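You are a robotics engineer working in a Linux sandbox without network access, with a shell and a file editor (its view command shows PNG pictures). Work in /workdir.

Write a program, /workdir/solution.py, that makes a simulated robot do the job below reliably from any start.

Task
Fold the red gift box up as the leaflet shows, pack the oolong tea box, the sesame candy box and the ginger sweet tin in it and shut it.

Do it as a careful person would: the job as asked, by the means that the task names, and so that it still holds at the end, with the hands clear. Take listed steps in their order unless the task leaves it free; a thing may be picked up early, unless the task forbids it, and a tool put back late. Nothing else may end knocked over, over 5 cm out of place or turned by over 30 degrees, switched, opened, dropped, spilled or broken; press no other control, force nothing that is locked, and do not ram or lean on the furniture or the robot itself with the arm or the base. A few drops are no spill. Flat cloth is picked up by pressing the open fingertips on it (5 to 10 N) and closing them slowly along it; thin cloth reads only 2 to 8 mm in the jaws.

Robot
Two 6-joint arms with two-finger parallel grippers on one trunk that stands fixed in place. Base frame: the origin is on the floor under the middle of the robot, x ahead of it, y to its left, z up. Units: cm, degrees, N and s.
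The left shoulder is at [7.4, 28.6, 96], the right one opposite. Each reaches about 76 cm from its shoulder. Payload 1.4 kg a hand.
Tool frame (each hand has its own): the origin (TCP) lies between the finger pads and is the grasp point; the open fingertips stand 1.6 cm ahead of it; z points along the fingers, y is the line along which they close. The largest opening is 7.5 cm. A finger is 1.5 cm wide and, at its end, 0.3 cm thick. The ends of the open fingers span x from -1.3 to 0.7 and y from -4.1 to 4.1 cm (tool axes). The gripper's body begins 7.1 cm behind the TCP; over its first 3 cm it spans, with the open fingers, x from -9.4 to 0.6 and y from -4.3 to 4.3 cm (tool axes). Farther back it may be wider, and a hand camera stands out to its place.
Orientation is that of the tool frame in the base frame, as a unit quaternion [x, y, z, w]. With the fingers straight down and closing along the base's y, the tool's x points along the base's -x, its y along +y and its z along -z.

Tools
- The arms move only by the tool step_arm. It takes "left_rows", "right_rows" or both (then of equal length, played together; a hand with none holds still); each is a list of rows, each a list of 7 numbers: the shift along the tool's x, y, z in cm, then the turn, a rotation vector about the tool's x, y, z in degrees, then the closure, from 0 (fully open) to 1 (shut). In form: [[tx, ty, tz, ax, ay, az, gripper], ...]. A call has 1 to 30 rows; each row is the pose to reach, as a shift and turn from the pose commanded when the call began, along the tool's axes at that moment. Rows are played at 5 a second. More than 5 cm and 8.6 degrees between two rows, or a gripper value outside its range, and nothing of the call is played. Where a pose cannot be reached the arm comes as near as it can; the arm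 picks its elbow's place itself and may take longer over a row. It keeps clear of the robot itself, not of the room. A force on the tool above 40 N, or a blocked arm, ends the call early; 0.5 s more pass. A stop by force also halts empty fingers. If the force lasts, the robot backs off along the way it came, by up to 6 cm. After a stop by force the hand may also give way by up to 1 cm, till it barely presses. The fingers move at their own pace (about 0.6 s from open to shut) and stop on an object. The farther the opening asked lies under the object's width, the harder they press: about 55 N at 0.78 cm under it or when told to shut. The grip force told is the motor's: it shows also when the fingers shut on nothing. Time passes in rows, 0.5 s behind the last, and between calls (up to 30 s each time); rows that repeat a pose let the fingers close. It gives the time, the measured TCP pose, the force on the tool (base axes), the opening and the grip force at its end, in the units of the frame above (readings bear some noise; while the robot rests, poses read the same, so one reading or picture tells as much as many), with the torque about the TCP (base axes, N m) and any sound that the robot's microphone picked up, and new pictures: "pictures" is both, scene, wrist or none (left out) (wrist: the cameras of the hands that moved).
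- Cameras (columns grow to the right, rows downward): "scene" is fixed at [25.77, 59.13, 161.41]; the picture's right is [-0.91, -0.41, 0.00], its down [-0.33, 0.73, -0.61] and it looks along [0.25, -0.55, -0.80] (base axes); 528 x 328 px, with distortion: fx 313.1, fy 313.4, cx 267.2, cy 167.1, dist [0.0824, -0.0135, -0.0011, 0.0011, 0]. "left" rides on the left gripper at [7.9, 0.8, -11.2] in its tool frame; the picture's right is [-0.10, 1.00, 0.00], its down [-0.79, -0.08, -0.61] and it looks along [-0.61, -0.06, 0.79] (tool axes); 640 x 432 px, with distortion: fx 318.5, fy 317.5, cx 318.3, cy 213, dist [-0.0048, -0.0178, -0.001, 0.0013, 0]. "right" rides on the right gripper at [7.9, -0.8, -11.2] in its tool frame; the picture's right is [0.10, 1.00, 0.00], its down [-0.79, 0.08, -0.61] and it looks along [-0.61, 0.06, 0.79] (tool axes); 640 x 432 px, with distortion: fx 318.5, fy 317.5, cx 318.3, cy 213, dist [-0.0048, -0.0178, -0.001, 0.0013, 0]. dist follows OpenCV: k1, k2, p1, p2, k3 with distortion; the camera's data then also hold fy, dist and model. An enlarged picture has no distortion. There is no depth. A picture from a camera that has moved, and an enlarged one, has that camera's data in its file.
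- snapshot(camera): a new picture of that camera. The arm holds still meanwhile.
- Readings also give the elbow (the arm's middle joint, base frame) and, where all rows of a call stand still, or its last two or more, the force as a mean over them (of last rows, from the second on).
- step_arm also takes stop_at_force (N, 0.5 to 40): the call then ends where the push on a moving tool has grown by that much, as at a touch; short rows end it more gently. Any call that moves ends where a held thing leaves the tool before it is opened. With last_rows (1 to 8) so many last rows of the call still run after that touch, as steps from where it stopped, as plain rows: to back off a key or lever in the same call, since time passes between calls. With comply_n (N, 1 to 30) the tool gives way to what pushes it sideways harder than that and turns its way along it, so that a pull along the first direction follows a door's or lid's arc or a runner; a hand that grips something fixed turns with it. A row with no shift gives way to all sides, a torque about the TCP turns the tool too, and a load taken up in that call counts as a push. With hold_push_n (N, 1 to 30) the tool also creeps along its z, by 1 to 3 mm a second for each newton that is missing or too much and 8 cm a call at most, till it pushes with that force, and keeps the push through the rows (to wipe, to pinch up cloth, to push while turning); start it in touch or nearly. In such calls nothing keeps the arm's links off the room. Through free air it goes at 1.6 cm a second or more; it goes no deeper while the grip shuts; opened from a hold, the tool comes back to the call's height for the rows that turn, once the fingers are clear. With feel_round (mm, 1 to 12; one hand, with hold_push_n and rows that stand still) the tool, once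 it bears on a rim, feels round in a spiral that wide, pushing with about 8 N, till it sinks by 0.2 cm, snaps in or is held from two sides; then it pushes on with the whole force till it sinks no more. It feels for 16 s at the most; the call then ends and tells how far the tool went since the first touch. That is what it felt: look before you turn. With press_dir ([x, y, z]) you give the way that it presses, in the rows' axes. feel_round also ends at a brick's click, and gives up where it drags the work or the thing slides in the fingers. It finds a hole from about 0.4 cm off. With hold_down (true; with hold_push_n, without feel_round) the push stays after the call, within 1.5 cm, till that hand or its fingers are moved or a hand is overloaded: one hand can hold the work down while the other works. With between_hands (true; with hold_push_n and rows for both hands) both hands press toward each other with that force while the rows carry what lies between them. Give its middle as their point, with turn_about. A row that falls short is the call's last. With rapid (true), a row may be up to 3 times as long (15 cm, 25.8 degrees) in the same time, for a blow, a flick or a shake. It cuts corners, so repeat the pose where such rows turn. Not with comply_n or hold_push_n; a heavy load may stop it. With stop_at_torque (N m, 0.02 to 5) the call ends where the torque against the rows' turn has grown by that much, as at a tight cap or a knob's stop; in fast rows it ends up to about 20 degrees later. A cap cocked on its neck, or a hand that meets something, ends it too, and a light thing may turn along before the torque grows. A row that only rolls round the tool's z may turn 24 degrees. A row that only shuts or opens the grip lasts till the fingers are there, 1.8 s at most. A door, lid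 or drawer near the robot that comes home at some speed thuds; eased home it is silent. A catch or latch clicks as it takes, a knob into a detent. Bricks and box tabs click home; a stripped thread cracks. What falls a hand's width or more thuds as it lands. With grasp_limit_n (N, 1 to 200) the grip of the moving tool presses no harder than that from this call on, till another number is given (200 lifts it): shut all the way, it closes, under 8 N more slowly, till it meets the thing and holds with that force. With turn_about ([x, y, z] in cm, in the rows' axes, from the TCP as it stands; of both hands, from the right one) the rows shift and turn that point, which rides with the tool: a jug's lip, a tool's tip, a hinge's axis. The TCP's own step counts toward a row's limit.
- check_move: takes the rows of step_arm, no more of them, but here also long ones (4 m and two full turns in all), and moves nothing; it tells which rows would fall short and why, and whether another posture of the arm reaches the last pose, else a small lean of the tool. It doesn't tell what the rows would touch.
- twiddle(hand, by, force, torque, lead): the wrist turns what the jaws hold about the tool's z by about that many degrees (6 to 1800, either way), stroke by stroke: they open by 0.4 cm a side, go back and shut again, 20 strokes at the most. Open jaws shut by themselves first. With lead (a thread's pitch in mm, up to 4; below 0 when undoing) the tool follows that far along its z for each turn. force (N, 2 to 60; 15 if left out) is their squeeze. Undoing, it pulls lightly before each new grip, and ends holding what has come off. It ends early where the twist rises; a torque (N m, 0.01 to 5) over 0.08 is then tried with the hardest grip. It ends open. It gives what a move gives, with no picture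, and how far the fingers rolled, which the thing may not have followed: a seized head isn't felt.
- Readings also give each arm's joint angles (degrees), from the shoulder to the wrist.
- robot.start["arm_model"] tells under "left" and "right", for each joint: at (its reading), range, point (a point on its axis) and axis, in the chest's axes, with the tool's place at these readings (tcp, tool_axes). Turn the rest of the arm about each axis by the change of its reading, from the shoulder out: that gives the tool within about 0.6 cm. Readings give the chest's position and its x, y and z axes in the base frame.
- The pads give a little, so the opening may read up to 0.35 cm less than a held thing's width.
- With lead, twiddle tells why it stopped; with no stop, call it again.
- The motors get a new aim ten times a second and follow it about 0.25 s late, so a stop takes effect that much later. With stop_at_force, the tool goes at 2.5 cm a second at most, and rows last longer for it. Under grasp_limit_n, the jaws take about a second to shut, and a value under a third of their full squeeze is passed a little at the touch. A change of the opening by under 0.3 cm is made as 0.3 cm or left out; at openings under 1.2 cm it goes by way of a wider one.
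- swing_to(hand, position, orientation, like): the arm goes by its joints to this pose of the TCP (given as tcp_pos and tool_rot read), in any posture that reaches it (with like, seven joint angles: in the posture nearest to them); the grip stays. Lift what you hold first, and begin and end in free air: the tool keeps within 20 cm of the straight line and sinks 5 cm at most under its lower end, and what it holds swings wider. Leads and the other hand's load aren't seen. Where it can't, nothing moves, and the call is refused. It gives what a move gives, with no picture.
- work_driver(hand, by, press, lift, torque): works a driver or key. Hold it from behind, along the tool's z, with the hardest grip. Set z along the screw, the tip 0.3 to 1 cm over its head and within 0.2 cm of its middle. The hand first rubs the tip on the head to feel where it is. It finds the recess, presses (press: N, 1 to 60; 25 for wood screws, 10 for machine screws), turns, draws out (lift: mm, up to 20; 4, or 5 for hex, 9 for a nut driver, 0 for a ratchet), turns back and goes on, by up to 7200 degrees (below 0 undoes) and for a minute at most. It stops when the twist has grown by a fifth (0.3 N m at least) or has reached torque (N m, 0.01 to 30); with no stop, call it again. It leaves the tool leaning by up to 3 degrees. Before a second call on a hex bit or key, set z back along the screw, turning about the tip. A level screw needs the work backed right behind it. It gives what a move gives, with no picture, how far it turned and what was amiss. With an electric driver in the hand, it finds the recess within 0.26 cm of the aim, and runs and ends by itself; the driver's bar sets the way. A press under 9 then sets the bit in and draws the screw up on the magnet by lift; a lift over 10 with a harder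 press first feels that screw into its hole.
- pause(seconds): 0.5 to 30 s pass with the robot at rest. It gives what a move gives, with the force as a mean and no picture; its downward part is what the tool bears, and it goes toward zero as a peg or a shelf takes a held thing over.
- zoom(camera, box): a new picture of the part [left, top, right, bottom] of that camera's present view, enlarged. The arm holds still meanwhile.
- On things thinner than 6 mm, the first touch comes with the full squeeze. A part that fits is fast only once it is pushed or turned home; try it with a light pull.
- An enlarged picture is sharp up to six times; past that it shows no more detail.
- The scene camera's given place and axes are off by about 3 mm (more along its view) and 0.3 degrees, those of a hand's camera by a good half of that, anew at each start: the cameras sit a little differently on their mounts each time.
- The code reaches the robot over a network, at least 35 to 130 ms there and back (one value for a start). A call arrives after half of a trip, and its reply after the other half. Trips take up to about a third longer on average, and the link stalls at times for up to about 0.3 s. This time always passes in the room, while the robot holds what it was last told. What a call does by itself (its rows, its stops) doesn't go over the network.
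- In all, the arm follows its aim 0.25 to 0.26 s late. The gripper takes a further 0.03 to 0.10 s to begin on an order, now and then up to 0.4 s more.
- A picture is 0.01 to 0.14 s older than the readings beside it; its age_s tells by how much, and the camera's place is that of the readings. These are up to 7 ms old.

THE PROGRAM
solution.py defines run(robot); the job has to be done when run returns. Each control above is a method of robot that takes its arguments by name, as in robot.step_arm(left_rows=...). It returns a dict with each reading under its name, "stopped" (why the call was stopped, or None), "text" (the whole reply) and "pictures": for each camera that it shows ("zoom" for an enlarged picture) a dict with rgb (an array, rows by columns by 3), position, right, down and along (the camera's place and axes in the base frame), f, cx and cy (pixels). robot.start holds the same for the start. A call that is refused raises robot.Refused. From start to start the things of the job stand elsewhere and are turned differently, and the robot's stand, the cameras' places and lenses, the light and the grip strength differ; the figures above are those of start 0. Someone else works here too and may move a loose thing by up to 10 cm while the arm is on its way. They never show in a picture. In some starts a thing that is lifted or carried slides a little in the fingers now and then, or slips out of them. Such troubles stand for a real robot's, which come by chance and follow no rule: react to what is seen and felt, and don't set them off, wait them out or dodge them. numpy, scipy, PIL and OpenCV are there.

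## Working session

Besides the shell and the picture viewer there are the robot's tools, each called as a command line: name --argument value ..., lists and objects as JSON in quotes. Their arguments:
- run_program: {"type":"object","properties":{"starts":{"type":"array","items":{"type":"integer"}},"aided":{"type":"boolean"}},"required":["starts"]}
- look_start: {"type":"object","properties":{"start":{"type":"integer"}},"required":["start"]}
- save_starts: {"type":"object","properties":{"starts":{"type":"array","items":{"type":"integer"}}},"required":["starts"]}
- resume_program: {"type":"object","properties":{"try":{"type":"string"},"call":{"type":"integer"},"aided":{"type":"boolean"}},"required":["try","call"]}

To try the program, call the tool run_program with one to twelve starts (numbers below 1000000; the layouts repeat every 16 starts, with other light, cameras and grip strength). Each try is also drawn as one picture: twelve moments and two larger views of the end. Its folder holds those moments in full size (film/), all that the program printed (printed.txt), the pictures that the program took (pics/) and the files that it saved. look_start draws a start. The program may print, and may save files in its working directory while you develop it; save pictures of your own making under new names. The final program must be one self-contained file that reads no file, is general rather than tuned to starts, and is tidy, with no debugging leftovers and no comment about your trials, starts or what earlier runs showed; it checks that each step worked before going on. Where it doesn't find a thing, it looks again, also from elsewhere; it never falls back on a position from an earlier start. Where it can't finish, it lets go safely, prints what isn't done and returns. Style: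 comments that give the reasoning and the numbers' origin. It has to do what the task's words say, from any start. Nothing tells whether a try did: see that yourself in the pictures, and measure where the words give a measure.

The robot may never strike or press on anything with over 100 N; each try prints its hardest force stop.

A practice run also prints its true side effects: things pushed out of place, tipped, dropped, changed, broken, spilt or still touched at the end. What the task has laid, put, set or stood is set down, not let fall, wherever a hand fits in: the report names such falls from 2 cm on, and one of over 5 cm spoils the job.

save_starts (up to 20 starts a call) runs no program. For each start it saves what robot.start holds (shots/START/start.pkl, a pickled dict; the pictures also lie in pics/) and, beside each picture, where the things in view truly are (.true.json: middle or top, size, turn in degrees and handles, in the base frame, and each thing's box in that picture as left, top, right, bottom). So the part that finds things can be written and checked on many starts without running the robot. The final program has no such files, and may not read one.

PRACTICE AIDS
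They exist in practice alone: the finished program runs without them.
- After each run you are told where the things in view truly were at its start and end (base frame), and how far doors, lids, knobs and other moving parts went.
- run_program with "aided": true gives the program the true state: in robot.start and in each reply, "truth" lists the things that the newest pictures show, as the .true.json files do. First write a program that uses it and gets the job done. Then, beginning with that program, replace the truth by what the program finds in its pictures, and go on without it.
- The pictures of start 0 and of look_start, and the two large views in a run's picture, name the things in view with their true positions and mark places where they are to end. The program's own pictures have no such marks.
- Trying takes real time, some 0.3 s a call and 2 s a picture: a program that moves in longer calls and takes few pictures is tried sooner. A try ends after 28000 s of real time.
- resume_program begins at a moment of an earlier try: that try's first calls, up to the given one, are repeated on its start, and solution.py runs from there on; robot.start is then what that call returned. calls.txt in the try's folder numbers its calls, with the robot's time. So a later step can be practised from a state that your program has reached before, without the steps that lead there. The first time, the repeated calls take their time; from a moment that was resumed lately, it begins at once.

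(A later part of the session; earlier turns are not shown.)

```bash
cd /workdir && cat s4_bot.py; cat s2_box.py
```

```text
# ------------------------------------------------------------------------------------ the robot

class Bot:
    """The robot, and what is known about the things in front of it."""

    def __init__(self, robot):
        self.robot, self.now = robot, robot.start
        chest = np.array(self.now['chest position'])
        self.arm = {h: Arm(self.now['arm_model'][h], chest, h) for h in END}
        self.command = {h: self.reading(h) for h in END}
        self.closure = {h: closure_for(self.width(h)) for h in END}
        self.offset = {h: np.zeros(6) for h in END}     # true less read joint angles, from pictures
        self.trim = {h: np.zeros(6) for h in END}       # added to the command to cancel a lag
        self.goal = {}                                  # each hand's latest goal
        self.load = {h: [] for h in END}                # tool-frame spheres of what a hand carries
        self.scene = self.now['pictures']['scene']
        self.gains = {}                                 # each camera's white balance
        self.box = self.tray = self.edge = self.grip = None

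    # ---- readings

    def joints(self, hand):
        return np.array(self.now[hand + '_joint angles'])[Arm.JOINTS]

    def width(self, hand):
        return self.now[hand + '_width']

    def reading(self, hand):
        return np.array(self.now[hand + '_tcp_pos']), Rotation.from_quat(self.now[hand + '_tool_rot']).as_matrix()

    def error(self, hand):
        """Shift and turn that take the tool from where it is read to where it is."""
        return self.arm[hand].jacobian(self.joints(hand)) @ self.offset[hand]

    def pose(self, hand):
        (p, R), error = self.reading(hand), self.error(hand)
        return p + error[:3], from_vector(error[3:]) @ R

    def tip(self, hand, point=TIP):
        """Where a point of the tool is in the box frame."""
        p, R = self.pose(hand)
        return self.box.R.T @ (p + R @ point - self.box.origin)

    def angle(self, *hinges):
        return sum(self.box.angles[name] for name in hinges)

    # ---- moves

    def at(self, place, R, closure=None, point=TIP, force=None):
        """The goal that puts a point of the tool at `place`; all is given in the box frame."""
        B = self.box.R
        return Goal(self.box.origin + B @ (np.array(place, float) - R @ point), B @ R, closure,
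                    None if force is None else B @ np.array(force, float))

    def aim(self, hand, goal):
        """The pose to command. The joints are springs, so a force is a matter of aiming beyond."""
        if goal.raw:
            return goal.p, goal.R
        arm = self.arm[hand]
        q, miss = arm.inverse(goal.p, goal.R, self.joints(hand), 12)
        if miss > .1:
            q = arm.solve(goal.p, goal.R)[0]
        p1, R1, points, axes = arm.chain(q)
        q = q - self.offset[hand] + self.trim[hand]
        if goal.force is not None:
            q = q + np.degrees(np.cross(axes, p1 + R1 @ goal.on - points) @ goal.force / 100 / STIFFNESS)
        p2, R2 = arm.pose(q)
        return goal.p + p2 - p1, R2 @ R1.T @ goal.R

    def rows(self, hand, goals, speed, turn):
        """Poses through the goals, at most `speed` cm and `turn` degrees apart, all within reach."""
        arm, q, closure = self.arm[hand], self.joints(hand), self.closure[hand]
        rows, last = [], self.command[hand]
        for goal in goals:
            self.goal[hand] = goal
            closure = closure if goal.closure is None else goal.closure
            target = self.aim(hand, goal)
            for p, R in between(last, target, steps(last, target, speed, turn)):
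                q, miss = arm.inverse(p, R, q)
                if miss > .1:
                    p, R = arm.pose(np.clip(q, arm.low + 1, arm.high - 1))
                rows.append((p, R, closure))
            last = target
        return rows

    def play(self, rows, **options):
        """Send up to 30 of the rows; gives how many of them were played."""
        call, source, last = {h: [] for h in rows}, [], dict(self.command)
        for i, row in enumerate(zip(*rows.values())):
            count = max(steps(last[h], r, 4.9, 8.5) for h, r in zip(rows, row))
            if i and len(source) + count > 30:
                break
            source += [i] * count
            for h, (p, R, closure) in zip(rows, row):
                p0, R0 = self.command[h]
                call[h] += [[*map(float, R0.T @ (p1 - p0)), *map(float, to_vector(R0.T @ R1)), float(closure)]
                            for p1, R1 in between(last[h], (p, R), count)]
                last[h] = p, R
        self.now = self.robot.step_arm(**{h + '_rows': call[h] for h in rows}, **options)
        done = source[-1] + 1
        if self.now['stopped']:
            # Any stop makes the measured poses the commanded ones, for both hands.
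            row = re.search(r'row (\d+)', self.now['stopped'])
            done = source[min(int(row.group(1)), len(source)) - 1] + 1 if row else done
            last = {h: self.reading(h) for h in END}
        elif 'out of reach' in self.now['text']:
            last.update({h: self.reading(h) for h in rows})
        self.command = last
        self.closure.update({h: rows[h][done - 1][2] for h in rows})
        return done

    def go(self, goals, speed=3., turn=8., **options):
        """Move one or both hands through their lists of goals; gives the replies' text."""
        rows = {h: self.rows(h, goals[h], speed, turn) for h in goals}
        count = max(map(len, rows.values()))
        rows = {h: r + r[-1:] * (count - len(r)) for h, r in rows.items()}
        text = ''
        while count:
            done = self.play(rows, **options)
            rows, count = {h: r[done:] for h, r in rows.items()}, count - done
            text, stop = text + self.now['text'], self.now['stopped']
            if not stop:
                continue
            for h in END.keys() - rows.keys():      # the stop has ended the other hand's push
                if h in self.goal and self.goal[h].force is not None:
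                    self.play({h: self.rows(h, [self.goal[h]], 1.5, 8)})
            if 'left the tool' not in stop:
                raise Bumped(text)
            if any(self.load[h] for h in rows):
                raise Dropped(text)
        return text

    def move(self, hand, *goals, **options):
        return self.go({hand: goals}, **options)

    def track(self, hand, *goals, free=None, **options):
        """Go from goal to goal and trim away what lag is left, but for that along `free`.

        The wrist gives up to 0.65 cm for each newton, so a pushing tip would leave its path.
        """
        weight, limit = vec(1, 1, 1, .35, .35, .35), vec(2.5, 2.5, 2.5, 9, 9, 5)
        for goal in goals:
            self.move(hand, goal, **options)
            p, R = self.pose(hand)
            lag = np.r_[goal.p - p, to_vector(goal.R @ R.T)]
            if free is not None:
                n = goal.force / np.linalg.norm(goal.force) if free is True else self.box.R @ free
                lag[:3] -= n * (n @ (goal.p + goal.R @ TIP - p - R @ TIP))
            J = weight[:, None] * self.arm[hand].jacobian(self.joints(hand))
            step = J.T @ np.linalg.solve(J @ J.T + .002 * np.eye(6), weight * lag)
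            self.trim[hand] = np.clip(self.trim[hand] + .7 * step, -limit, limit)

    def relax(self, hand):
        self.trim[hand] = np.zeros(6)

    def wait(self, seconds):
        self.now = self.robot.pause(seconds=seconds)

    def room(self, hand, q, closure, frames, other):
        """The least gap between an arm at joint angles q and everything else."""
        S = self.arm[hand].spheres(q, closure, self.load[hand])
        gaps = [panel_gap(frames, S), sphere_gap(S, other) - .5, trunk_gap(S) + 1.5,
                (S[:, 2] - S[:, 3]).min() - TABLE - .3, q[2] / 6 - 1.5]
        return min(gaps if self.tray is None else gaps + [tray_gap(self.tray, S)])

    def ends(self, hand, goal):
        """Joint angles of the present command and of the command for the goal."""
        self.relax(hand)
        arm = self.arm[hand]
        start = arm.inverse(*self.command[hand], self.joints(hand))[0]
        return start, np.clip(arm.solve(*self.aim(hand, goal))[0], arm.low + 1, arm.high - 1)

    def route(self, hand, postures, closure):
        """Raw goals along straight lines in joint space."""
        return [Goal(*self.arm[hand].pose(q), closure, raw=True) for q in sweep(postures)]

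    def travel(self, hand, goal, wanted=2.5):
        """Go to a goal through free air, on a way that keeps `wanted` cm off everything known."""
        arm, mate = self.arm[hand], OTHER[hand]
        closure = self.closure[hand] if goal.closure is None else goal.closure
        frames = self.box.frames() if self.box else {}
        commanded = self.arm[mate].inverse(*self.command[mate], self.joints(mate))[0]
        other = np.vstack([self.arm[mate].spheres(q, self.closure[mate]) for q in (self.joints(mate), commanded)])
        start, end = self.ends(hand, goal)

        def room(q):
            return self.room(hand, q + self.offset[hand], closure, frames, other)

        def shortfall(vias, give_up):
            # Close to a tight start or end no more room can be asked than there is.
            postures, worst = sweep([start, *vias, end]), 0
            for q in postures[::5] + postures:
                need = min([wanted] + [gap - .3 + .2 * np.linalg.norm(arm.pose(q)[0] - p) for p, gap in tight])
                worst = max(worst, need - room(q))
                if worst > give_up:
                    break
            return worst

        def raised(q, up, back):
            p, R = arm.pose(q)
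            return np.clip(arm.inverse(p + (0, 0, up) - back * R[:, 2], R, q, 8)[0], arm.low + 5, arm.high - 5)

        tight = [(arm.pose(q)[0], room(q)) for q in (start, end)]
        plain = [[]] + [[raised(q, up, back) for q in (start, end)]
                        for up, back in ((5, 0), (0, 5), (12, 0), (8, 6), (22, 0), (32, 0))]
        dice, least, best = np.random.default_rng(0), 99, []
        for i in range(250):
            if i < len(plain):
                vias = plain[i]
            else:
                vias = [np.clip(q + dice.normal(size=6) * dice.choice([4, 10, 20]), arm.low + 5, arm.high - 5)
                        for q in (best if i % 2 and best else plain[1 + i // 2 % 6])]
            lack = shortfall(vias, least)
            if lack < least:
                least, best = lack, vias
            if least <= 0:
                break
        self.move(hand, *self.route(hand, [start, *best, end], goal.closure))
        self.goal[hand] = goal

    def park(self, *hands):
        """Wait above the table's near corners, the camera looking down at the work."""
        for hand in hands:
            self.travel(hand, Goal((32, 38 if hand == 'left' else -30, 96), DOWN))

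    def back_off(self, hand, by=7):
        """Take the push off and draw the hand back along its fingers."""
        self.relax(hand)
        p, R = self.pose(hand)
        self.move(hand, Goal(p - .5 * R[:, 2], R), Goal(p - by * R[:, 2] + (0, 0, 2), R), speed=1.5)

    # ---- pictures

    def view(self, camera):
        picture = self.robot.snapshot(camera=camera)['pictures'][camera]
        if camera not in self.gains:
            self.gains[camera] = white_balance(picture)
        if camera == 'scene':
            return View(picture, self.gains[camera])
        return View(picture, self.gains[camera], self.reading(camera)[0], self.error(camera), (.5, 1.5))

    def zoom(self, points, margin=4):
        """An enlarged picture from the scene camera that holds the points."""
        height, width = self.scene['rgb'].shape[:2]
        u = project(self.scene, points)
        pad = margin * self.scene['f'] / np.linalg.norm(points.mean(0) - self.scene['position'])
        low, high = np.clip([u.min(0) - pad, u.max(0) + pad], 0, (width, height))
        low = np.minimum(low, (width - 40, height - 25))
        window = [int(x) for x in (*low, *np.maximum(high, low + (40, 25)))]
        return View(self.robot.zoom(camera='scene', box=window)['pictures']['zoom'], self.gains['scene'])

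    def learn(self, hand, view):
        """Put a hand camera's fitted error down to offsets of the arm's joints."""
        if view.hits > 30:
            J = self.arm[hand].jacobian(self.joints(hand))
            damping = np.diag([.003] * 3 + [.03] * 3)
            self.offset[hand] += J.T @ np.linalg.solve(J @ J.T + damping, view.error - view.prior)

    def look(self, hand):
        """Find where the hand is from its picture of the box, which is taken to be as last seen."""
        view = self.view(hand)
        register(self.box, view)
        self.learn(hand, view)

    def see(self, *hands, guess=(), moved=1.):
        """Find the box anew with the scene camera and these hands' cameras.

        `guess` gives, for each hinge that has been turned, about what it should read and by how
        much that may be off; `moved` tells by how many cm the box may have slid.
        """
        guess = dict(guess)
        self.box.angles.update({name: angle for name, (angle, _) in guess.items()})
        views = [self.zoom(self.box.corners())] + [self.view(h) for h in hands]
        follow(self.box, views, {name: doubt for name, (_, doubt) in guess.items()}, moved)
        for hand, view in zip(hands, views[1:]):
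            self.learn(hand, view)

    def approach(self, hand, goal):
        """Travel to goal(), a place just off the box, and look; follow if the box has been moved."""
        for _ in range(3):
            before = self.box.place.copy()
            self.travel(hand, goal())
            self.see(hand)
            if np.abs((self.box.place - before) / (1.5, 1.5, 6)).max() < 1:
                break

    # ---- where to work

    def best_place(self, usual, keys):
        """A place for the box near the usual one, on the table and clear of the tray, at which
        the key poses (hand, goal at the box's present place) are well within reach."""
        B, origin = self.box.R, self.box.origin
        keys = [(self.arm[h], B.T @ (p - origin), B.T @ R, g.closure or 0) for h, g in keys for p, R in [self.aim(h, g)]]

        def cost(place):
            box = Box(place, self.box.angles)
            corners = box.corners()
            gaps = [self.clearance(box), corners[:4, 0].min() - self.edge + 1]
            for arm, p, R, closure in keys:
                q, miss = arm.solve(box.origin + box.R @ p, box.R @ R)
                S = arm.spheres(q, closure)
                gaps += [arm.slack(q) / 5 - 2 * miss, trunk_gap(S) + .5, tray_gap(self.tray, S) + .5]
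            return (np.maximum(2 - np.array(gaps), 0) ** 2).sum() + .01 * (((place - usual) / (1, 1, 1.5)) ** 2).sum()

        return descend(cost, usual, np.diag([1, 1, 3]), (4, 2, 1))

    def clearance(self, box):
        """Room between the card and the tray, or the leaflet's stand at the table's far side."""
        points = border_points(box.frames())[0][::4]
        return min(tray_gap(self.tray, np.c_[points, np.zeros(len(points))]), self.edge + 55 - points[:, 0].max())


def steps(a, b, speed, turn):
    """Into how many rows the way from pose a to pose b has to be cut."""
    ratio = max(np.linalg.norm(b[0] - a[0]) / speed, np.linalg.norm(to_vector(a[1].T @ b[1])) / turn)
    return max(1, int(np.ceil(ratio)))


def between(a, b, count):
    turn = to_vector(a[1].T @ b[1])
    return [(a[0] + (b[0] - a[0]) * t, a[1] @ from_vector(turn * t)) for t in np.arange(1, count + 1) / count]


def sweep(postures):
    """Joint angles at most 4 degrees apart along the lines from each posture to the next."""
    return [q for a, b in zip(postures, postures[1:])
            for q in np.linspace(a, b, int(np.abs(b - a).max() / 4) + 2)[1:]]


# -------------------------------------------------------------------------------------- the box

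HALF_CARD = .15         # the card is 3 mm thick
DEPTH = 6.4             # from the floor's middle to the front and back creases
TUCK_CREASE = 25.72     # Y of the tuck flap's crease in the flat blank


def make_panels():
    """name: (parent, point on the hinge, hinge axis, outline, cut edges or None for all but the
    hinge), in the flat blank, as measured in the pictures."""
    def mirrored(half):
        return half + [(-x, y) for x, y in half[::-1]]

    notch = [(-1, -13.2), (-.85, -12.65), (-.5, -12.3), (0, -12.17), (.5, -12.3), (.85, -12.65), (1, -13.2)]
    tuck = [(8.85, TUCK_CREASE), (8.85, 29.6), (8.67, 30.52), (8.15, 31.3), (7.37, 31.82), (6.45, 32.)]
    ear = [(10, 6.75), (15.7, 6.75), (16.05, 7.1), (16.05, 11.42), (13.6, 12.78), (10, 13.03)]
    wing = [(9.18, 13.4), (10.7, 13.8), (12.2, 14.8), (13.8, 16.7), (15.15, 18.8), (15.15, 23), (9.18, 25.15)]
    panels = {
        'floor': (None, None, None, mirrored([(10.33, -DEPTH), (10.33, DEPTH)]), []),
        'front wall': ('floor', (0, -DEPTH), (-1, 0, 0), mirrored([(10.1, -13.2), (10.1, -DEPTH)]),
                       [[(-10.1, -13.2), *notch, (10.1, -13.2)]]),
        'back wall': ('floor', (0, DEPTH), (1, 0, 0), mirrored([(10.1, DEPTH), (10.1, 13.25)]), []),
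        'lid': ('back wall', (0, 13.25), (1, 0, 0), mirrored([(9.3, 13.25), (9.3, TUCK_CREASE)]), []),
        'tuck flap': ('lid', (0, TUCK_CREASE), (1, 0, 0), mirrored(tuck), None)}
    for hand, s in END.items():
        def placed(points):
            return [(s * x, y) for x, y in points][::s]

        outer = [(10.33, -6.55), (17.13, -6.55), (17.13, 6.55), (10.33, 6.55)]
        top = [(17.13, -6.15), (17.8, -6.15), (17.8, 6.15), (17.13, 6.15)]
        inner = [(17.8, -6.15), (24.55, -5.85), (24.55, 5.85), (17.8, 6.15)]
        between_tabs = [inner[:2] + [(24.55, -4.7)], [(24.55, -2), (24.55, 2)], [(24.55, 4.7)] + inner[2:]]
        for name, parent, outline, cuts in (
                ('back ear', 'back wall', ear, None),
                ('front ear', 'front wall', [(x, -y) for x, y in ear[::-1]], None),
                ('outer wall', 'floor', outer, [outer[:2], outer[2:]]),
                ('wall top', hand + ' outer wall', top, []),
                ('inner wall', hand + ' wall top', inner, between_tabs),
                ('lid wing', 'lid', wing, None)):
            panels[f'{hand} {name}'] = (parent, (s * outline[0][0], 0), (0, -s, 0), placed(outline),
                                        cuts and [placed(cut) for cut in cuts])
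    return panels


PANELS = make_panels()
NAMES = list(PANELS)
HINGES = NAMES[1:]
OUTLINE = {name: np.array(panel[3]) for name, panel in PANELS.items()}
SLOTS = [[(x - .25, y - 1.32), (x - .25, y + 1.32), (x + .25, y + 1.32), (x + .25, y - 1.32)]
         for x in (-9.67, 9.67) for y in (-3.33, 3.33)]


def side_hinges(hand):
    return [hand + name for name in (' outer wall', ' wall top', ' inner wall')]


def fold(angles):
    """For each panel the turn and shift that take it from the flat blank to its folded place."""
    frames = {'floor': (np.eye(3), vec(0, 0, HALF_CARD))}
    for name in HINGES:
        parent, point, axis = PANELS[name][:3]
        (R, t), turn, p = frames[parent], rot(axis, angles.get(name, 0)), vec(*point, 0)
        frames[name] = R @ turn, t + R @ (p - turn @ p)
    return frames


class Box:
    """The box's place (x, y, heading) on the table and its hinge angles."""

    def __init__(self, place, angles=()):
        self.place = np.array(place, float)
        self.angles = {**dict.fromkeys(HINGES, 0.), **dict(angles)}

    def copy(self):
        return Box(self.place, self.angles)

    @property
    def R(self):
        return rot_z(self.place[2])

    @property
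    def origin(self):
        return vec(*self.place[:2], TABLE)

    def frames(self):
        """As fold, into the base frame."""
        R, origin = self.R, self.origin
        return {name: (R @ A, origin + R @ t) for name, (A, t) in fold(self.angles).items()}

    def corners(self):
        return np.vstack([OUTLINE[name] @ R[:, :2].T + t for name, (R, t) in self.frames().items()])

    def point(self, panel, flat, angles=()):
        """Box-frame place of a point of the flat blank, with some hinges set otherwise."""
        R, t = fold({**self.angles, **dict(angles)})[panel]
        return R @ np.array(flat, float) + t

    def normal(self, panel, angles=()):
        """Box-frame direction in which a panel moves as it is folded further."""
        return fold({**self.angles, **dict(angles)})[panel][0][:, 2]


def panel_gap(frames, S):
    """Room between spheres and the panels that stand off the table."""
    least = 9.
    for name, (R, t) in frames.items():
        if abs(R[2, 2]) > .995 and t[2] < TABLE + .5:
            continue
        corners = OUTLINE[name]
        local = (S[:, :3] - t) @ R
        edges = np.roll(corners, -1, 0) - corners
        D = local[:, None, :2] - corners
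        along = np.clip((D * edges).sum(2) / (edges * edges).sum(1), 0, 1)
        beside = np.linalg.norm(D - along[..., None] * edges, axis=2).min(1)
        beside[(edges[:, 0] * D[..., 1] >= edges[:, 1] * D[..., 0]).all(1)] = 0
        least = min(least, (np.hypot(beside, local[:, 2]) - HALF_CARD - S[:, 3]).min())
    return least
```

```bash
cd /workdir && sed -n 1,520p s5_fold.py
```

```text
# ------------------------------------------------------------------ finding what is on the table

def find_blank(b):
    """Search the whole table for the flat blank, then fit it and the hands' cameras to its edges."""
    views = [b.view(camera) for camera in ('scene', *END)]
    card = sum(weight * view.from_above(view.red - view.wood) for weight, view in zip((1, .3, .3), views))
    place, match = best_match(card, np.maximum(-card, 0), OUTLINE.values(), range(-180, 180, 3))
    if match < .4:
        return False
    b.box = Box((*place[:2], wrap(place[2] + 60) - 60))     # turns are counted from the usual -60
    refine(b.box, views[:1], {}, 2, (6, 4, 3))
    views[0] = b.zoom(b.box.corners())
    refine(b.box, views, {}, 1, (36, 24, 16, 10, 6, 4, 3, 3))
    for hand, view in zip(END, views[1:]):
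        b.learn(hand, view)
    return True


def find_tray(b, views):
    """The tray is a 16 x 24 cm gap in the wood that holds the green, yellow and orange things."""
    wood = np.max([view.from_above(view.wood, 1) for view in views], 0)
    things = np.max([view.from_above(view.colour(c), 2) for view in views for c in ('green', 'yellow', 'orange')], 0)
    red = np.max([view.from_above(view.red) for view in views], 0)
    table = (MAP[..., 0] > b.edge) & (MAP[..., 1] > -48)
    place, match = best_match(np.where(table, 3 * things - wood - red, -1), wood * table / 2, [rectangle(16, 24)], range(0, 180, 4))
    return place if match > .3 else None


def survey(b):
    """Find the table's near edge, the blank and the tray. What an arm hides in one picture shows
    in another, so the arms are moved until all is found."""
    b.park('left', 'right')
    views = [View(b.scene, white_balance(b.scene))]
    for outward in (12, -12, 0):
        views.append(b.view('scene'))
        table = np.max([view.from_above(view.wood) for view in views], 0)[:50, 20:120].mean(1)
        b.edge = MAP[np.cumsum(table - .4 * table[38:].mean()).argmin(), 0, 0] + .5
        b.tray = find_tray(b, views)
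        if find_blank(b) and b.tray is not None:
            return
        for hand in END:
            b.travel(hand, Goal((32, -END[hand] * (32 + outward), 100), DOWN))
    raise Stuck('the blank or the tray is nowhere to be seen')


# ------------------------------------------------------------------------ moving the box about

def way_to(b, goal, holder_gap=lambda place: 9):
    """Places by which the box gets to the goal; to turn it may have to draw away from the tray."""
    start = b.box.place

    def gap(place):
        return min(b.clearance(Box(place, b.box.angles)), holder_gap(place))

    def tightest(way):
        legs = zip([start] + way, way)
        return min(gap(p) for a, c in legs for p in np.linspace(a, c, int(np.abs((c - a) / (3, 3, 8)).max()) + 2))

    enough = min(2.5, gap(start), gap(goal)) - .3
    ways = [[goal]]
    for dy in (0, 3, 6, 9, 12):
        for x in (start[0], goal[0], goal[0] + 2, goal[0] - 4):
            y = max(start[1], goal[1]) + dy
            ways.append([vec(x, y, start[2]), vec(x, y, goal[2]), goal])
    gaps = []
    for way in ways:
        gaps.append(tightest(way))
        if gaps[-1] >= enough:
            break
    return ways[np.argmax(gaps)]


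# Inner corners of the flat blank that take a fingertip: the tip's X and Y, the heading of its push,
# and by how many degrees the push may stray from that before the tip slides out.
NOTCHES = np.array([(0, -12.7, 90, 45)] + [
    (s * x, y, 90 + s * heading, stray) for s in (1, -1)
    for x, y, heading, stray in ((16.6, -7.1, 45, 52), (16.6, 7.1, 135, 52), (11.8, 13.65, 105, 65), (9.45, 25.65, 125, 42))])


def drag_goal(hand, xy, height, force=None):
    """A shut hand over a point of the table, tilted outward as far as the reach needs."""
    x, y = xy - BASE[hand]
    heading = np.degrees(np.arctan2(y, x))
    R = aimed(heading, ramp(np.hypot(x, y), (27, -10), (38, 0), (62, 36)), heading + 180)
    return Goal(vec(*xy, TABLE + height) - R @ TIP, R, 1, force)


def drag_tracks(b, goal):
    """For each hand the track of a notch, for as much of the way as both can reach. A track begins
    and ends 2 cm outside its notch, and the two notches face each other."""
    def off_trunk(hand, xy):
        arm, pose = b.arm[hand], drag_goal(hand, xy, 0)
        return trunk_gap(arm.spheres(arm.solve(pose.p, pose.R)[0], 1)) > 1.2

    spots, headings, strays = NOTCHES[:, :2], NOTCHES[:, 2], NOTCHES[:, 3]
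    outside = spots - 2 * np.c_[cos(headings), sin(headings)]
    across = spots[None] - spots[:, None]
    faces = np.abs(wrap(np.degrees(np.arctan2(across[..., 1], across[..., 0])) - headings[:, None])) < strays[:, None]
    start = b.box.place
    for share in (1, .8, .6, .45, .3, .2, .1):
        way = (goal - start) * share
        places = np.linspace(start, start + way, int(max(abs(way[2]) / 5, np.hypot(*way[:2]) / 2)) + 2)
        tracks = np.array([xy @ rot_z(p[2])[:2, :2].T + p[:2]
                           for p, xy in [(start, outside), *[(p, spots) for p in places], (places[-1], outside)]])
        free = [tray_gap(b.tray, np.c_[track, np.tile((TABLE, 0), (len(track), 1))]) > 2
                and track[:, 0].min() > max(26, b.edge + 1.5) for track in tracks.swapaxes(0, 1)]
        strain = {}
        for hand in END:
            radii = np.linalg.norm(tracks - BASE[hand], axis=2)
            near, far = radii.min(0), radii.max(0)
            strain[hand] = np.where(free & (near > 27) & (far < 61), np.maximum(far - 48, 0) + np.maximum(33 - near, 0), np.inf)
            strain[hand][0] += 4        # the notch in the front wall is shallow
        apart = (tracks[:, :, None, 1] - tracks[:, None, :, 1]).min(0)
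        cost = strain['left'][:, None] + strain['right'] + np.where(faces & faces.T & (apart > 15), np.maximum(22 - apart, 0), np.inf)
        for pair in np.argsort(cost, axis=None)[:np.isfinite(cost).sum()]:
            chosen = {h: tracks[:, i] for h, i in zip(END, np.unravel_index(pair, cost.shape))}
            if all(off_trunk(h, xy) for h in END for xy in chosen[h][[0, -1, chosen[h][:, 0].argmin()]]):
                return chosen
    raise Stuck('the blank lies out of reach')


def drag(b, goal):
    """Slide and turn the flat blank between two fingertips that stand on the table beside it.

    A tilted hand that falls behind its command digs in and locks. So each short step is commanded
    from where the tip has got to, with a push against friction that is adapted as it goes.
    """
    tracks = drag_tracks(b, goal)
    last, push = len(tracks['left']) - 1, dict.fromkeys(END, 4.)

    def tip(h):
        p, R = b.pose(h)
        return p + R @ TIP - (0, 0, TABLE)

    def step(i):
        goals, wanted = {}, {}
        for h in END:
            here, across = tip(h), tracks[OTHER[h]][i] - tracks[h][i]
            way = tracks[h][i] - here[:2]
            length = np.linalg.norm(way) + 1e-6
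            wanted[h] = here[:2], way / length, min(length, 2)
            # 4 N keep the tip on the table and 1 N keeps it in its notch.
            force = way / length * push[h] * min(1, length) + across / np.linalg.norm(across) * (i > 1)
            goals[h] = [drag_goal(h, here[:2] + way / length * min(length, 2), here[2], vec(*force, -4))]
        b.go(goals, speed=3)
        for h, (here, direction, length) in wanted.items():
            if length > .8:
                push[h] = np.clip(push[h] + length - (tip(h)[:2] - here) @ direction, 1.5, 10)

    b.go({h: b.route(h, b.ends(h, drag_goal(h, tracks[h][0], 5)), 1) for h in END})
    b.go({h: [drag_goal(h, tracks[h][0], .2), drag_goal(h, tracks[h][0], 0, vec(0, 0, -5))] for h in END}, speed=1.5)
    for i in range(1, last):
        for _ in range(4):
            step(i)
            if max(np.linalg.norm(tracks[h][i] - tip(h)[:2]) for h in END) < (1.2 if 1 < i < last - 1 else .7):
                break
    b.go({h: [drag_goal(h, tip(h)[:2], .5), *[drag_goal(h, tracks[h][last], z) for z in (2, 9)]] for h in END}, speed=2)


def lay_out(b):
    """Bring the blank before the robot with its lid to the left, so that each hand has a wall."""
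    survey(b)
    goal = b.best_place((45, 13, 0), long_wall_keys(b))
    for _ in range(16):
        if np.abs((goal - b.box.place) / (1.5, 1.5, 4.5)).max() < 1:
            break
        way = way_to(b, goal)
        aim = next((p for p in way if np.abs((p - b.box.place) / (2.5, 2.5, 9)).max() > 1), goal)
        drag(b, aim)
        if not find_blank(b):
            survey(b)
    if np.abs((goal - b.box.place) / (3, 3, 9)).max() > 1:
        raise Stuck('the blank does not follow the fingers')
    b.park('left', 'right')


class Grip:
    """One hand's pinch on the front wall, by which the box is carried and held down."""

    def __init__(self, b, hand, wide):
        self.b, self.hand, self.wide = b, hand, wide
        self.angle = min(90, b.angle('front wall'))
        b.approach(hand, lambda: Grip.pose(b.box, hand, wide, self.angle, 12, .4))
        self.box = b.box.copy()
        b.move(hand, self.at(self.angle, 9, .4), self.at(self.angle, closure=.4), speed=2)
        b.move(hand, self.at(self.angle), self.at(self.angle), grasp_limit_n=45)

    @staticmethod
    def pose(box, hand, wide, angle=90, radius=4.8, closure=1, press=0, lift=0):
        """The hand leans toward its own end of the box; `wide` leaves the room over the box free."""
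        s = END[hand]
        x, lean = (4.5, 47) if wide else (6.5, 34) if hand == 'left' else (5.5, 25)
        R = box.R @ rot_x(90 - angle) @ rot_y(s * lean) @ aimed(0, 0, 90 - 90 * s)
        place = vec(s * x, -DEPTH - radius * cos(angle), HALF_CARD + lift + radius * sin(angle))
        return Goal(box.origin + box.R @ place, R, closure, vec(0, 0, -press) if press else None)

    def at(self, *how, **more):
        return Grip.pose(self.box, self.hand, self.wide, *how, **more)

    def holds(self):
        """Card between the pads reads 0.2 cm, and the box has to be where the hand took it."""
        slip = (self.b.box.place - self.box.place) / (2, 2, 7)
        return .08 < self.b.width(self.hand) < .8 and np.abs(slip).max() < 1

    def carry(self, goal):
        b, arm = self.b, self.b.arm[self.hand]

        def holder_gap(place):
            pose = Grip.pose(Box(place), self.hand, self.wide, self.angle)
            q, miss = arm.solve(pose.p, pose.R)
            return min(arm.slack(q) / 3 - 2 * miss, trunk_gap(arm.spheres(q, 1)) + 1.5)

        slip, goals = self.box.place - b.box.place, []
        for place in way_to(b, goal, holder_gap):
            start = self.box.place
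            for self.box.place in np.linspace(start, place + slip, int(np.abs((place - start) / (2, 2, 5)).max()) + 2)[1:]:
                goals.append(self.at(self.angle, lift=.15))
        b.relax(self.hand)
        b.move(self.hand, *goals, speed=1.5, turn=4)
        b.box.place = np.array(goal, float)

    def press(self, angle, force=13):
        """Hold the box down, with the front wall at this angle."""
        self.b.move(self.hand, self.at(angle, press=force), speed=1)
        self.angle = self.b.box.angles['front wall'] = angle

    def stand(self):
        """Bring the front wall exactly upright."""
        self.b.track(self.hand, self.at(max(self.angle, 86), press=5), self.at(90, press=5), speed=1)
        self.press(90, 14)

    def release(self):
        b, hand = self.b, self.hand
        b.track(hand, self.at(max(self.angle, 86), press=5), self.at(89, press=5), speed=1)
        b.relax(hand)
        b.move(hand, self.at(89))
        b.move(hand, self.at(89, closure=.4), self.at(89, closure=.4))
        b.move(hand, self.at(87, 12, .4), speed=2)


def let_go(b):
    if b.grip:
        grip, b.grip = b.grip, None
        grip.release()
        b.park(grip.hand)


def hold(b, hand, place=None, angle=90.5, wide=False):
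    """Have the box held down by this hand, at the given place or where it is."""
    if b.grip and (b.grip.hand, b.grip.wide) != (hand, wide):
        let_go(b)
    for _ in range(4):
        b.grip = b.grip or Grip(b, hand, wide)
        if b.grip.holds():
            far = place is not None and np.abs((place - b.box.place) / (1, 1, 3)).max() > 1
            if far:
                b.grip.carry(place)
            b.grip.press(angle)
            b.see(moved=3 if far else 1)
            if b.grip.holds():
                return
        let_go(b)
        b.see(hand, guess={'front wall': (88, 8)}, moved=5)
    raise Stuck('the front wall slips out of the fingers')


# -------------------------------------------------------------------- the front and back walls

LINE = -5       # X at which the hands lift these walls: holder and lifter in line, or the blank turns


def attempt(b, hand, action, *arguments):
    """Do one try of something; if the hand is stopped by force, draw it back and tell so."""
    try:
        return action(b, *arguments)
    except Bumped:
        b.back_off(hand)
        b.see(hand, moved=3)
        return False


def lift_front(b):
    """Give the front wall a first bend, so that a fingertip can get under it.

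    Nothing slides under flat card. So the inner pad of an open finger is pressed against the cut
    edge and takes it up by friction, while the left hand holds the floor down.
    """
    holder, ahead = aimed(280, 40, 180), vec(0, 1, 0)
    b.travel('left', b.at((LINE, 6, 6), holder, 1))
    b.approach('right', lambda: b.at((LINE, -14, 6), aimed(90, 6, 180), 0))
    b.look('left')
    b.move('left', b.at((LINE, 3.5, 2), holder), b.at((LINE, 3.5, .3), holder), speed=2)
    b.move('left', b.at((LINE, 3.5, .3), holder, force=(0, -3, -22)), speed=1)

    def pad(y, z, force=None, closure=0):
        return b.at((LINE, y, z), R, closure, finger(R, ahead, closure), force)

    def pad_now():
        return b.tip('right', finger(R, ahead))

    # Each try leaves a little more set; a steeper hand then gets further under the edge.
    for tilt, push, down in ((8, 12, 6), (15, 12, 6), (28, 10, 4), (28, 9, 4)):
        R = aimed(90, tilt, 180)
        b.move('right', pad(-15, 2), pad(-14.2, .1), pad(-14.2, .1, (0, 0, -3)), speed=1)
        b.look('right')
        z0 = pad_now()[2]
        b.move('right', pad(-13.2, z0, (0, 5, -3)), pad(-13.2, z0, (0, push + 2, -down)), speed=.6)
        b.look('right')
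        y0 = pad_now()[1]
        for arc in ((0, 3, 6, 9, 12), (15, 18), (21,), (24,), (27,), (30,), (35,), (42,), (49,), (56,)):
            b.move('right', *[pad(y0 + 6.8 - 6.8 * cos(a), z0 + 6.8 * sin(a),
                                  rot_x(-a) @ (0, push * min(1, (70 - a) / 40), min(5, a / 3))) for a in arc], speed=.3)
            if pad_now()[2] > 3.8 or pad_now()[1] > y0 + 3:
                break
        if pad_now()[2] > 3.7 and pad_now()[1] < y0 + 3.5:
            break
        b.move('right', pad(-15, pad_now()[2]), pad(-16, 3), speed=1)
    R = aimed(90, 30, 180)
    b.move('right', pad(-11.5, 3.5, (0, 4, 1)), pad(-9.5, 3.8, (0, 5, 1)), speed=1)
    b.move('right', pad(-13, 2.5), pad(-18, 2.5), pad(-17, 2, closure=1), pad(-17, 1.5, closure=1), speed=1)
    b.move('left', b.at((LINE, 3.5, .4), holder), b.at((LINE, 5, 3), holder), speed=1.5)
    b.see('right', guess={'front wall': (14, 10)})


def on_wall(b, wall, angle, push=0, drag_down=0, radius=5.4):
    """A shut fingertip on the outer face of the front or the back wall."""
    if wall == 'front wall':
        s, x, R = -1, -3, aimed(72, ramp(angle, (30, 48), (70, 35)), 190)
    else:
        s, x, R = 1, LINE, rot_y(-10) @ aimed(280, ramp(angle, (60, 58), (90, 45), (125, 30)), 190)
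    force = (0, -s * (push * sin(angle) * (1 if push < 12 else .8) + drag_down * cos(angle)),
             push * cos(angle) - drag_down * sin(angle))
    return b.at(b.box.point(wall, (x, s * (DEPTH + radius), -.45), {wall: angle}), R, 1, force=force)


def ears_of(wall):
    return [f'{hand} {wall.split()[0]} ear' for hand in END]


def ease_off(b, hand, wall):
    """Let an overfolded wall rise behind the fingertip."""
    b.move(hand, on_wall(b, wall, 140, 6), *[on_wall(b, wall, a) for a in range(135, 70, -10)], speed=1.5)


def fold_front(b, push):
    """From 134 on the wall's flat ears bear on the side walls; 15 N take it to about 138."""
    wall, holder, start = 'front wall', aimed(277, 48, 180), b.angle('front wall')
    b.travel('left', b.at((-3, 5.5, 2.5), holder, 1))
    b.look('left')
    b.move('left', b.at((-3, 5.5, .3), holder), b.at((-3, 5.5, .3), holder, force=(0, -3, -18)), speed=1.5)
    before = max(8, start - 15)
    b.travel('right', on_wall(b, wall, before, radius=9), wanted=.8)
    b.look('right')
    b.move('right', on_wall(b, wall, before, radius=5.8))
    b.track('right', *[on_wall(b, wall, a, 6) for a in np.arange(start, 138, 12)], speed=1.5)
    b.relax('right')
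    b.move('right', on_wall(b, wall, 145, push), speed=1)
    b.wait(30)
    ease_off(b, 'right', wall)
    b.move('right', on_wall(b, wall, 60, radius=12))
    b.move('left', b.at((-3, 5.5, .5), holder), b.at((-3, 12, 6), holder), speed=2)
    b.see('right', guess={wall: (83, 12), **dict.fromkeys(ears_of(wall), (-8, 10))}, moved=2)


def front_wall(b):
    """It need not stay quite upright, as it will be held in the fingers."""
    push = 15
    for _ in range(5):
        if b.angle('front wall') < 7:
            attempt(b, 'right', lift_front)
        if b.angle('front wall') >= 7:
            attempt(b, 'right', fold_front, push)
        if b.angle('front wall') >= 76:
            return
        push += 4 * (b.angle('front wall') > 60)
    raise Stuck('the front wall does not stay up')


FLOOR_HOLDER = rot_y(-18) @ aimed(90, 27, 180)      # the right hand, reaching over the front wall
BACKSTOP = aimed(88, 52, 180)


def hold_floor(b):
    b.approach('right', lambda: b.at((LINE, -3, 11), FLOOR_HOLDER, 1))
    b.move('right', *[b.at((LINE, y, z), FLOOR_HOLDER) for y, z in ((0, 7), (.4, 2), (.2, .3))], speed=2)
    b.move('right', b.at((LINE, .2, .3), FLOOR_HOLDER, force=(0, 2, -20)), speed=1)


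def leave_floor(b):
    b.move('right', *[b.at((LINE, y, z), FLOOR_HOLDER) for y, z in ((.2, .6), (-.8, 5), (-3, 10))], speed=2)


def lift_lid(b, push):
    """Take the far edge of the tuck flap up by friction, as with the front wall."""
    R, back = aimed(270, 10, 180), vec(0, -1, 0)
    point = finger(R, back)

    def pad(y, z, force=None):
        return b.at((LINE, y, z), R, 0, point, force)

    def on_edge(a, force):
        give = min(1, a / 16)       # the two outer creases give a little under the pull
        edge = b.box.point('tuck flap', (0, 32, -HALF_CARD), {'back wall': a, 'lid': 13 * give, 'tuck flap': 4 * give})
        inward = (vec(0, DEPTH, 0) - edge) / np.linalg.norm(vec(0, DEPTH, 0) - edge)
        turned = rot_y(-.6 * min(a, 25)) @ aimed(270, ramp(a, (0, 10), (20, 18)), 180)
        return b.at(edge + inward * min(a / 100, .2) + (LINE, 0, z0), turned, 0, point,
                    force * inward + min(1.5, a / 4) * vec(0, -sin(a), cos(a)))

    b.travel('left', pad(30, 10))
    b.look('left')
    b.move('left', pad(33.2, 2), pad(33, .1), pad(33, .1, (0, 0, -3)), speed=1.5)
    b.look('left')
    z0 = b.tip('left', point)[2]
    b.move('left', pad(32, z0, (0, -4, -3)), pad(32, z0, (0, -1 - push, -3)), speed=.6)
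    b.look('left')
    b.move('left', *[on_edge(a, push) for a in (0, 1, 2, 3, 5)], speed=.4)
    b.move('left', *[on_edge(a, push) for a in (8, 12, 16, 20, 24)], speed=1)
    b.wait(2)
    b.move('left', on_edge(16, 2), on_edge(8, 1), pad(35, 3), speed=1.5)
    b.see('left', guess={'back wall': (0, 2), 'lid': (7, 5), 'tuck flap': (1, 2)})


def on_page(b, angle, radius, closure=1, pull=0, lift=0):
    """The left hand's pinch on the tuck flap, in polar terms about the back wall's crease."""
    R = rot_x(max(angle + 4, 34) - 90) @ rot_y(-ramp(angle, (5, 35), (80, 30))) @ DOWN
    return b.at(vec(-4, DEPTH + radius * cos(angle), HALF_CARD + radius * sin(angle)), R, closure, np.zeros(3),
                rot_x(angle) @ (0, pull, lift))


def turn_page(b):
    """Turn back wall, lid and tuck flap over like a page; a pull keeps the outer creases straight."""
    R = b.box.R.T @ on_page(b, 0, 0).R
    _, y, z = b.box.point('tuck flap', (0, 30, 0)) - (0, DEPTH, HALF_CARD)
    start, radius = max(12, np.degrees(np.arctan2(z, y))), np.hypot(y, z) + .7

    def under(y, z):
        return b.at((-3.4, y, z), R, .3, finger(R, (0, -1, 0), .3))

    if start < 15:
        edge = b.box.point('tuck flap', (0, 32, 0))[1]
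        b.travel('left', under(edge + 2.5, 2), wanted=1)
        b.look('left')
        b.track('left', under(edge + 1.5, .8), under(edge - 2.2, .8), speed=1.5)
    else:
        b.approach('left', lambda: on_page(b, start, radius + 6, .3))
    b.move('left', on_page(b, start - 1, radius, .3), speed=1)
    b.move('left', *[on_page(b, start, radius, closure) for closure in (.6, 1, 1)], grasp_limit_n=40)
    if b.width('left') > .08:
        radius = np.hypot(*b.tip('left', np.zeros(3))[1:] - (DEPTH, HALF_CARD))
        for a in (16, 22, 28, 34, 40, 46, 56, 68, 80, 92, 100, 105):
            if a > start:
                pull = ramp(a, (16, 3), (22, 7), (46, 7), (70, 3))
                b.track('left', on_page(b, a, radius, 1, pull, 1.5), speed=2, free=vec(0, cos(a), sin(a)))
        b.wait(20)
        b.relax('left')
        b.move('left', *[on_page(b, a, radius, 1, 1) for a in (95, 80, 68, 60)], speed=2)
        start = 60
    b.relax('left')
    b.move('left', on_page(b, start, radius, .3), on_page(b, start - 2, 31, .3), speed=2)
    if start == 60:
        b.see('left', guess={'back wall': (50, 20), 'lid': (9, 5), 'tuck flap': (4, 4)})
    else:
        b.see('left', guess={name: (b.angle(name), 5) for name in ('back wall', 'lid')})


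def behind_wall(b, angle, by):
    return on_wall(b, 'back wall', angle).shifted(b.box.R @ by)


def prebend_back(b):
    """While the floor is still held down, bend the wall to 120. About 65 of that stay, and from
    there on the push on it is too light to tip the box up."""
    wall, start = 'back wall', b.angle('back wall')
    b.travel('left', behind_wall(b, start - 14, (-2, 6, 3)))
    b.look('left')
    b.move('left', on_wall(b, wall, start - 14), speed=2)
    b.track('left', *[on_wall(b, wall, a, ramp(a - start, (0, 1), (45, 6.5), (70, 10)), radius=5.1)
                      for a in np.arange(120, start, -9)[::-1]], speed=1.5)
    b.wait(20)
    b.relax('left')
    b.move('left', *[on_wall(b, wall, a) for a in range(110, 45, -10)], behind_wall(b, 50, (-2, 6, 3)), speed=1.5)
    b.see('left', guess={wall: (65, 15), 'lid': (3, 8)})


def set_backstop(b, y):
    """The right fingertip on the table before the front wall keeps the box from sliding."""
    b.track('right', b.at((LINE, y - 1.2, 1.5), BACKSTOP), b.at((LINE, y - .2, .6), BACKSTOP), speed=1.5)
    b.move('right', b.at((LINE, y, 0), BACKSTOP, force=(0, 3, -14)), speed=1)


def push_back_wall(b, start):
    """The tip slides toward the crease on the way, and its friction helps to keep the floor down."""
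    b.track('left', *[on_wall(b, 'back wall', a, ramp(a - start, (0, 1), (45, 6.5)) + ramp(a, (95, 0), (125, 4)),
                              ramp(a - start, (0, .5), (25, 1.5)) * (a < 110), ramp(a, (65, 5.5), (100, 4.8), (134, 5.3)))
                      for a in np.arange(134, start - 4, -9.5)[::-1]], speed=1.5)
    b.see('left', guess={'back wall': (125, 30)}, moved=2)


def overfold_back(b, target):
    """Press the wall down to the target. Its ears bear on the side walls and have to be bent back,
    which takes 18 to 33 N; near 150 they give way all at once, and the push has to be eased."""
    wall = 'back wall'
    b.relax('left')
    for push in range(18, 34, 3):
        b.move('left', on_wall(b, wall, 147, push), speed=1)
        b.wait(1)
        b.see('left', guess={wall: (max(b.angle(wall) + 3, 141), 7), 'lid': (min(b.angle('lid'), 5), 8),
                             **dict.fromkeys(ears_of(wall), (min(b.angle('left back ear'), -12), 20))}, moved=2)
        if not 120 < b.angle(wall) < target:
            break
    if b.angle(wall) > 120:
        b.move('left', on_wall(b, wall, 147, push - ramp(b.angle(wall), (147, 0), (151, 4))), speed=1)
        b.wait(25)


def bend_lid_back(b):
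    """Lifting has left the lid bent forward, where its wings would bar the side walls' way. While
    the wall is still held down, the right hand raises the lid to 120 and so bends it back."""
    way = [b.at((LINE, y, z), BACKSTOP) for y, z in ((-9, 1.5), (-10, 5), (-8.5, 8.5), (-4.5, 11))]
```

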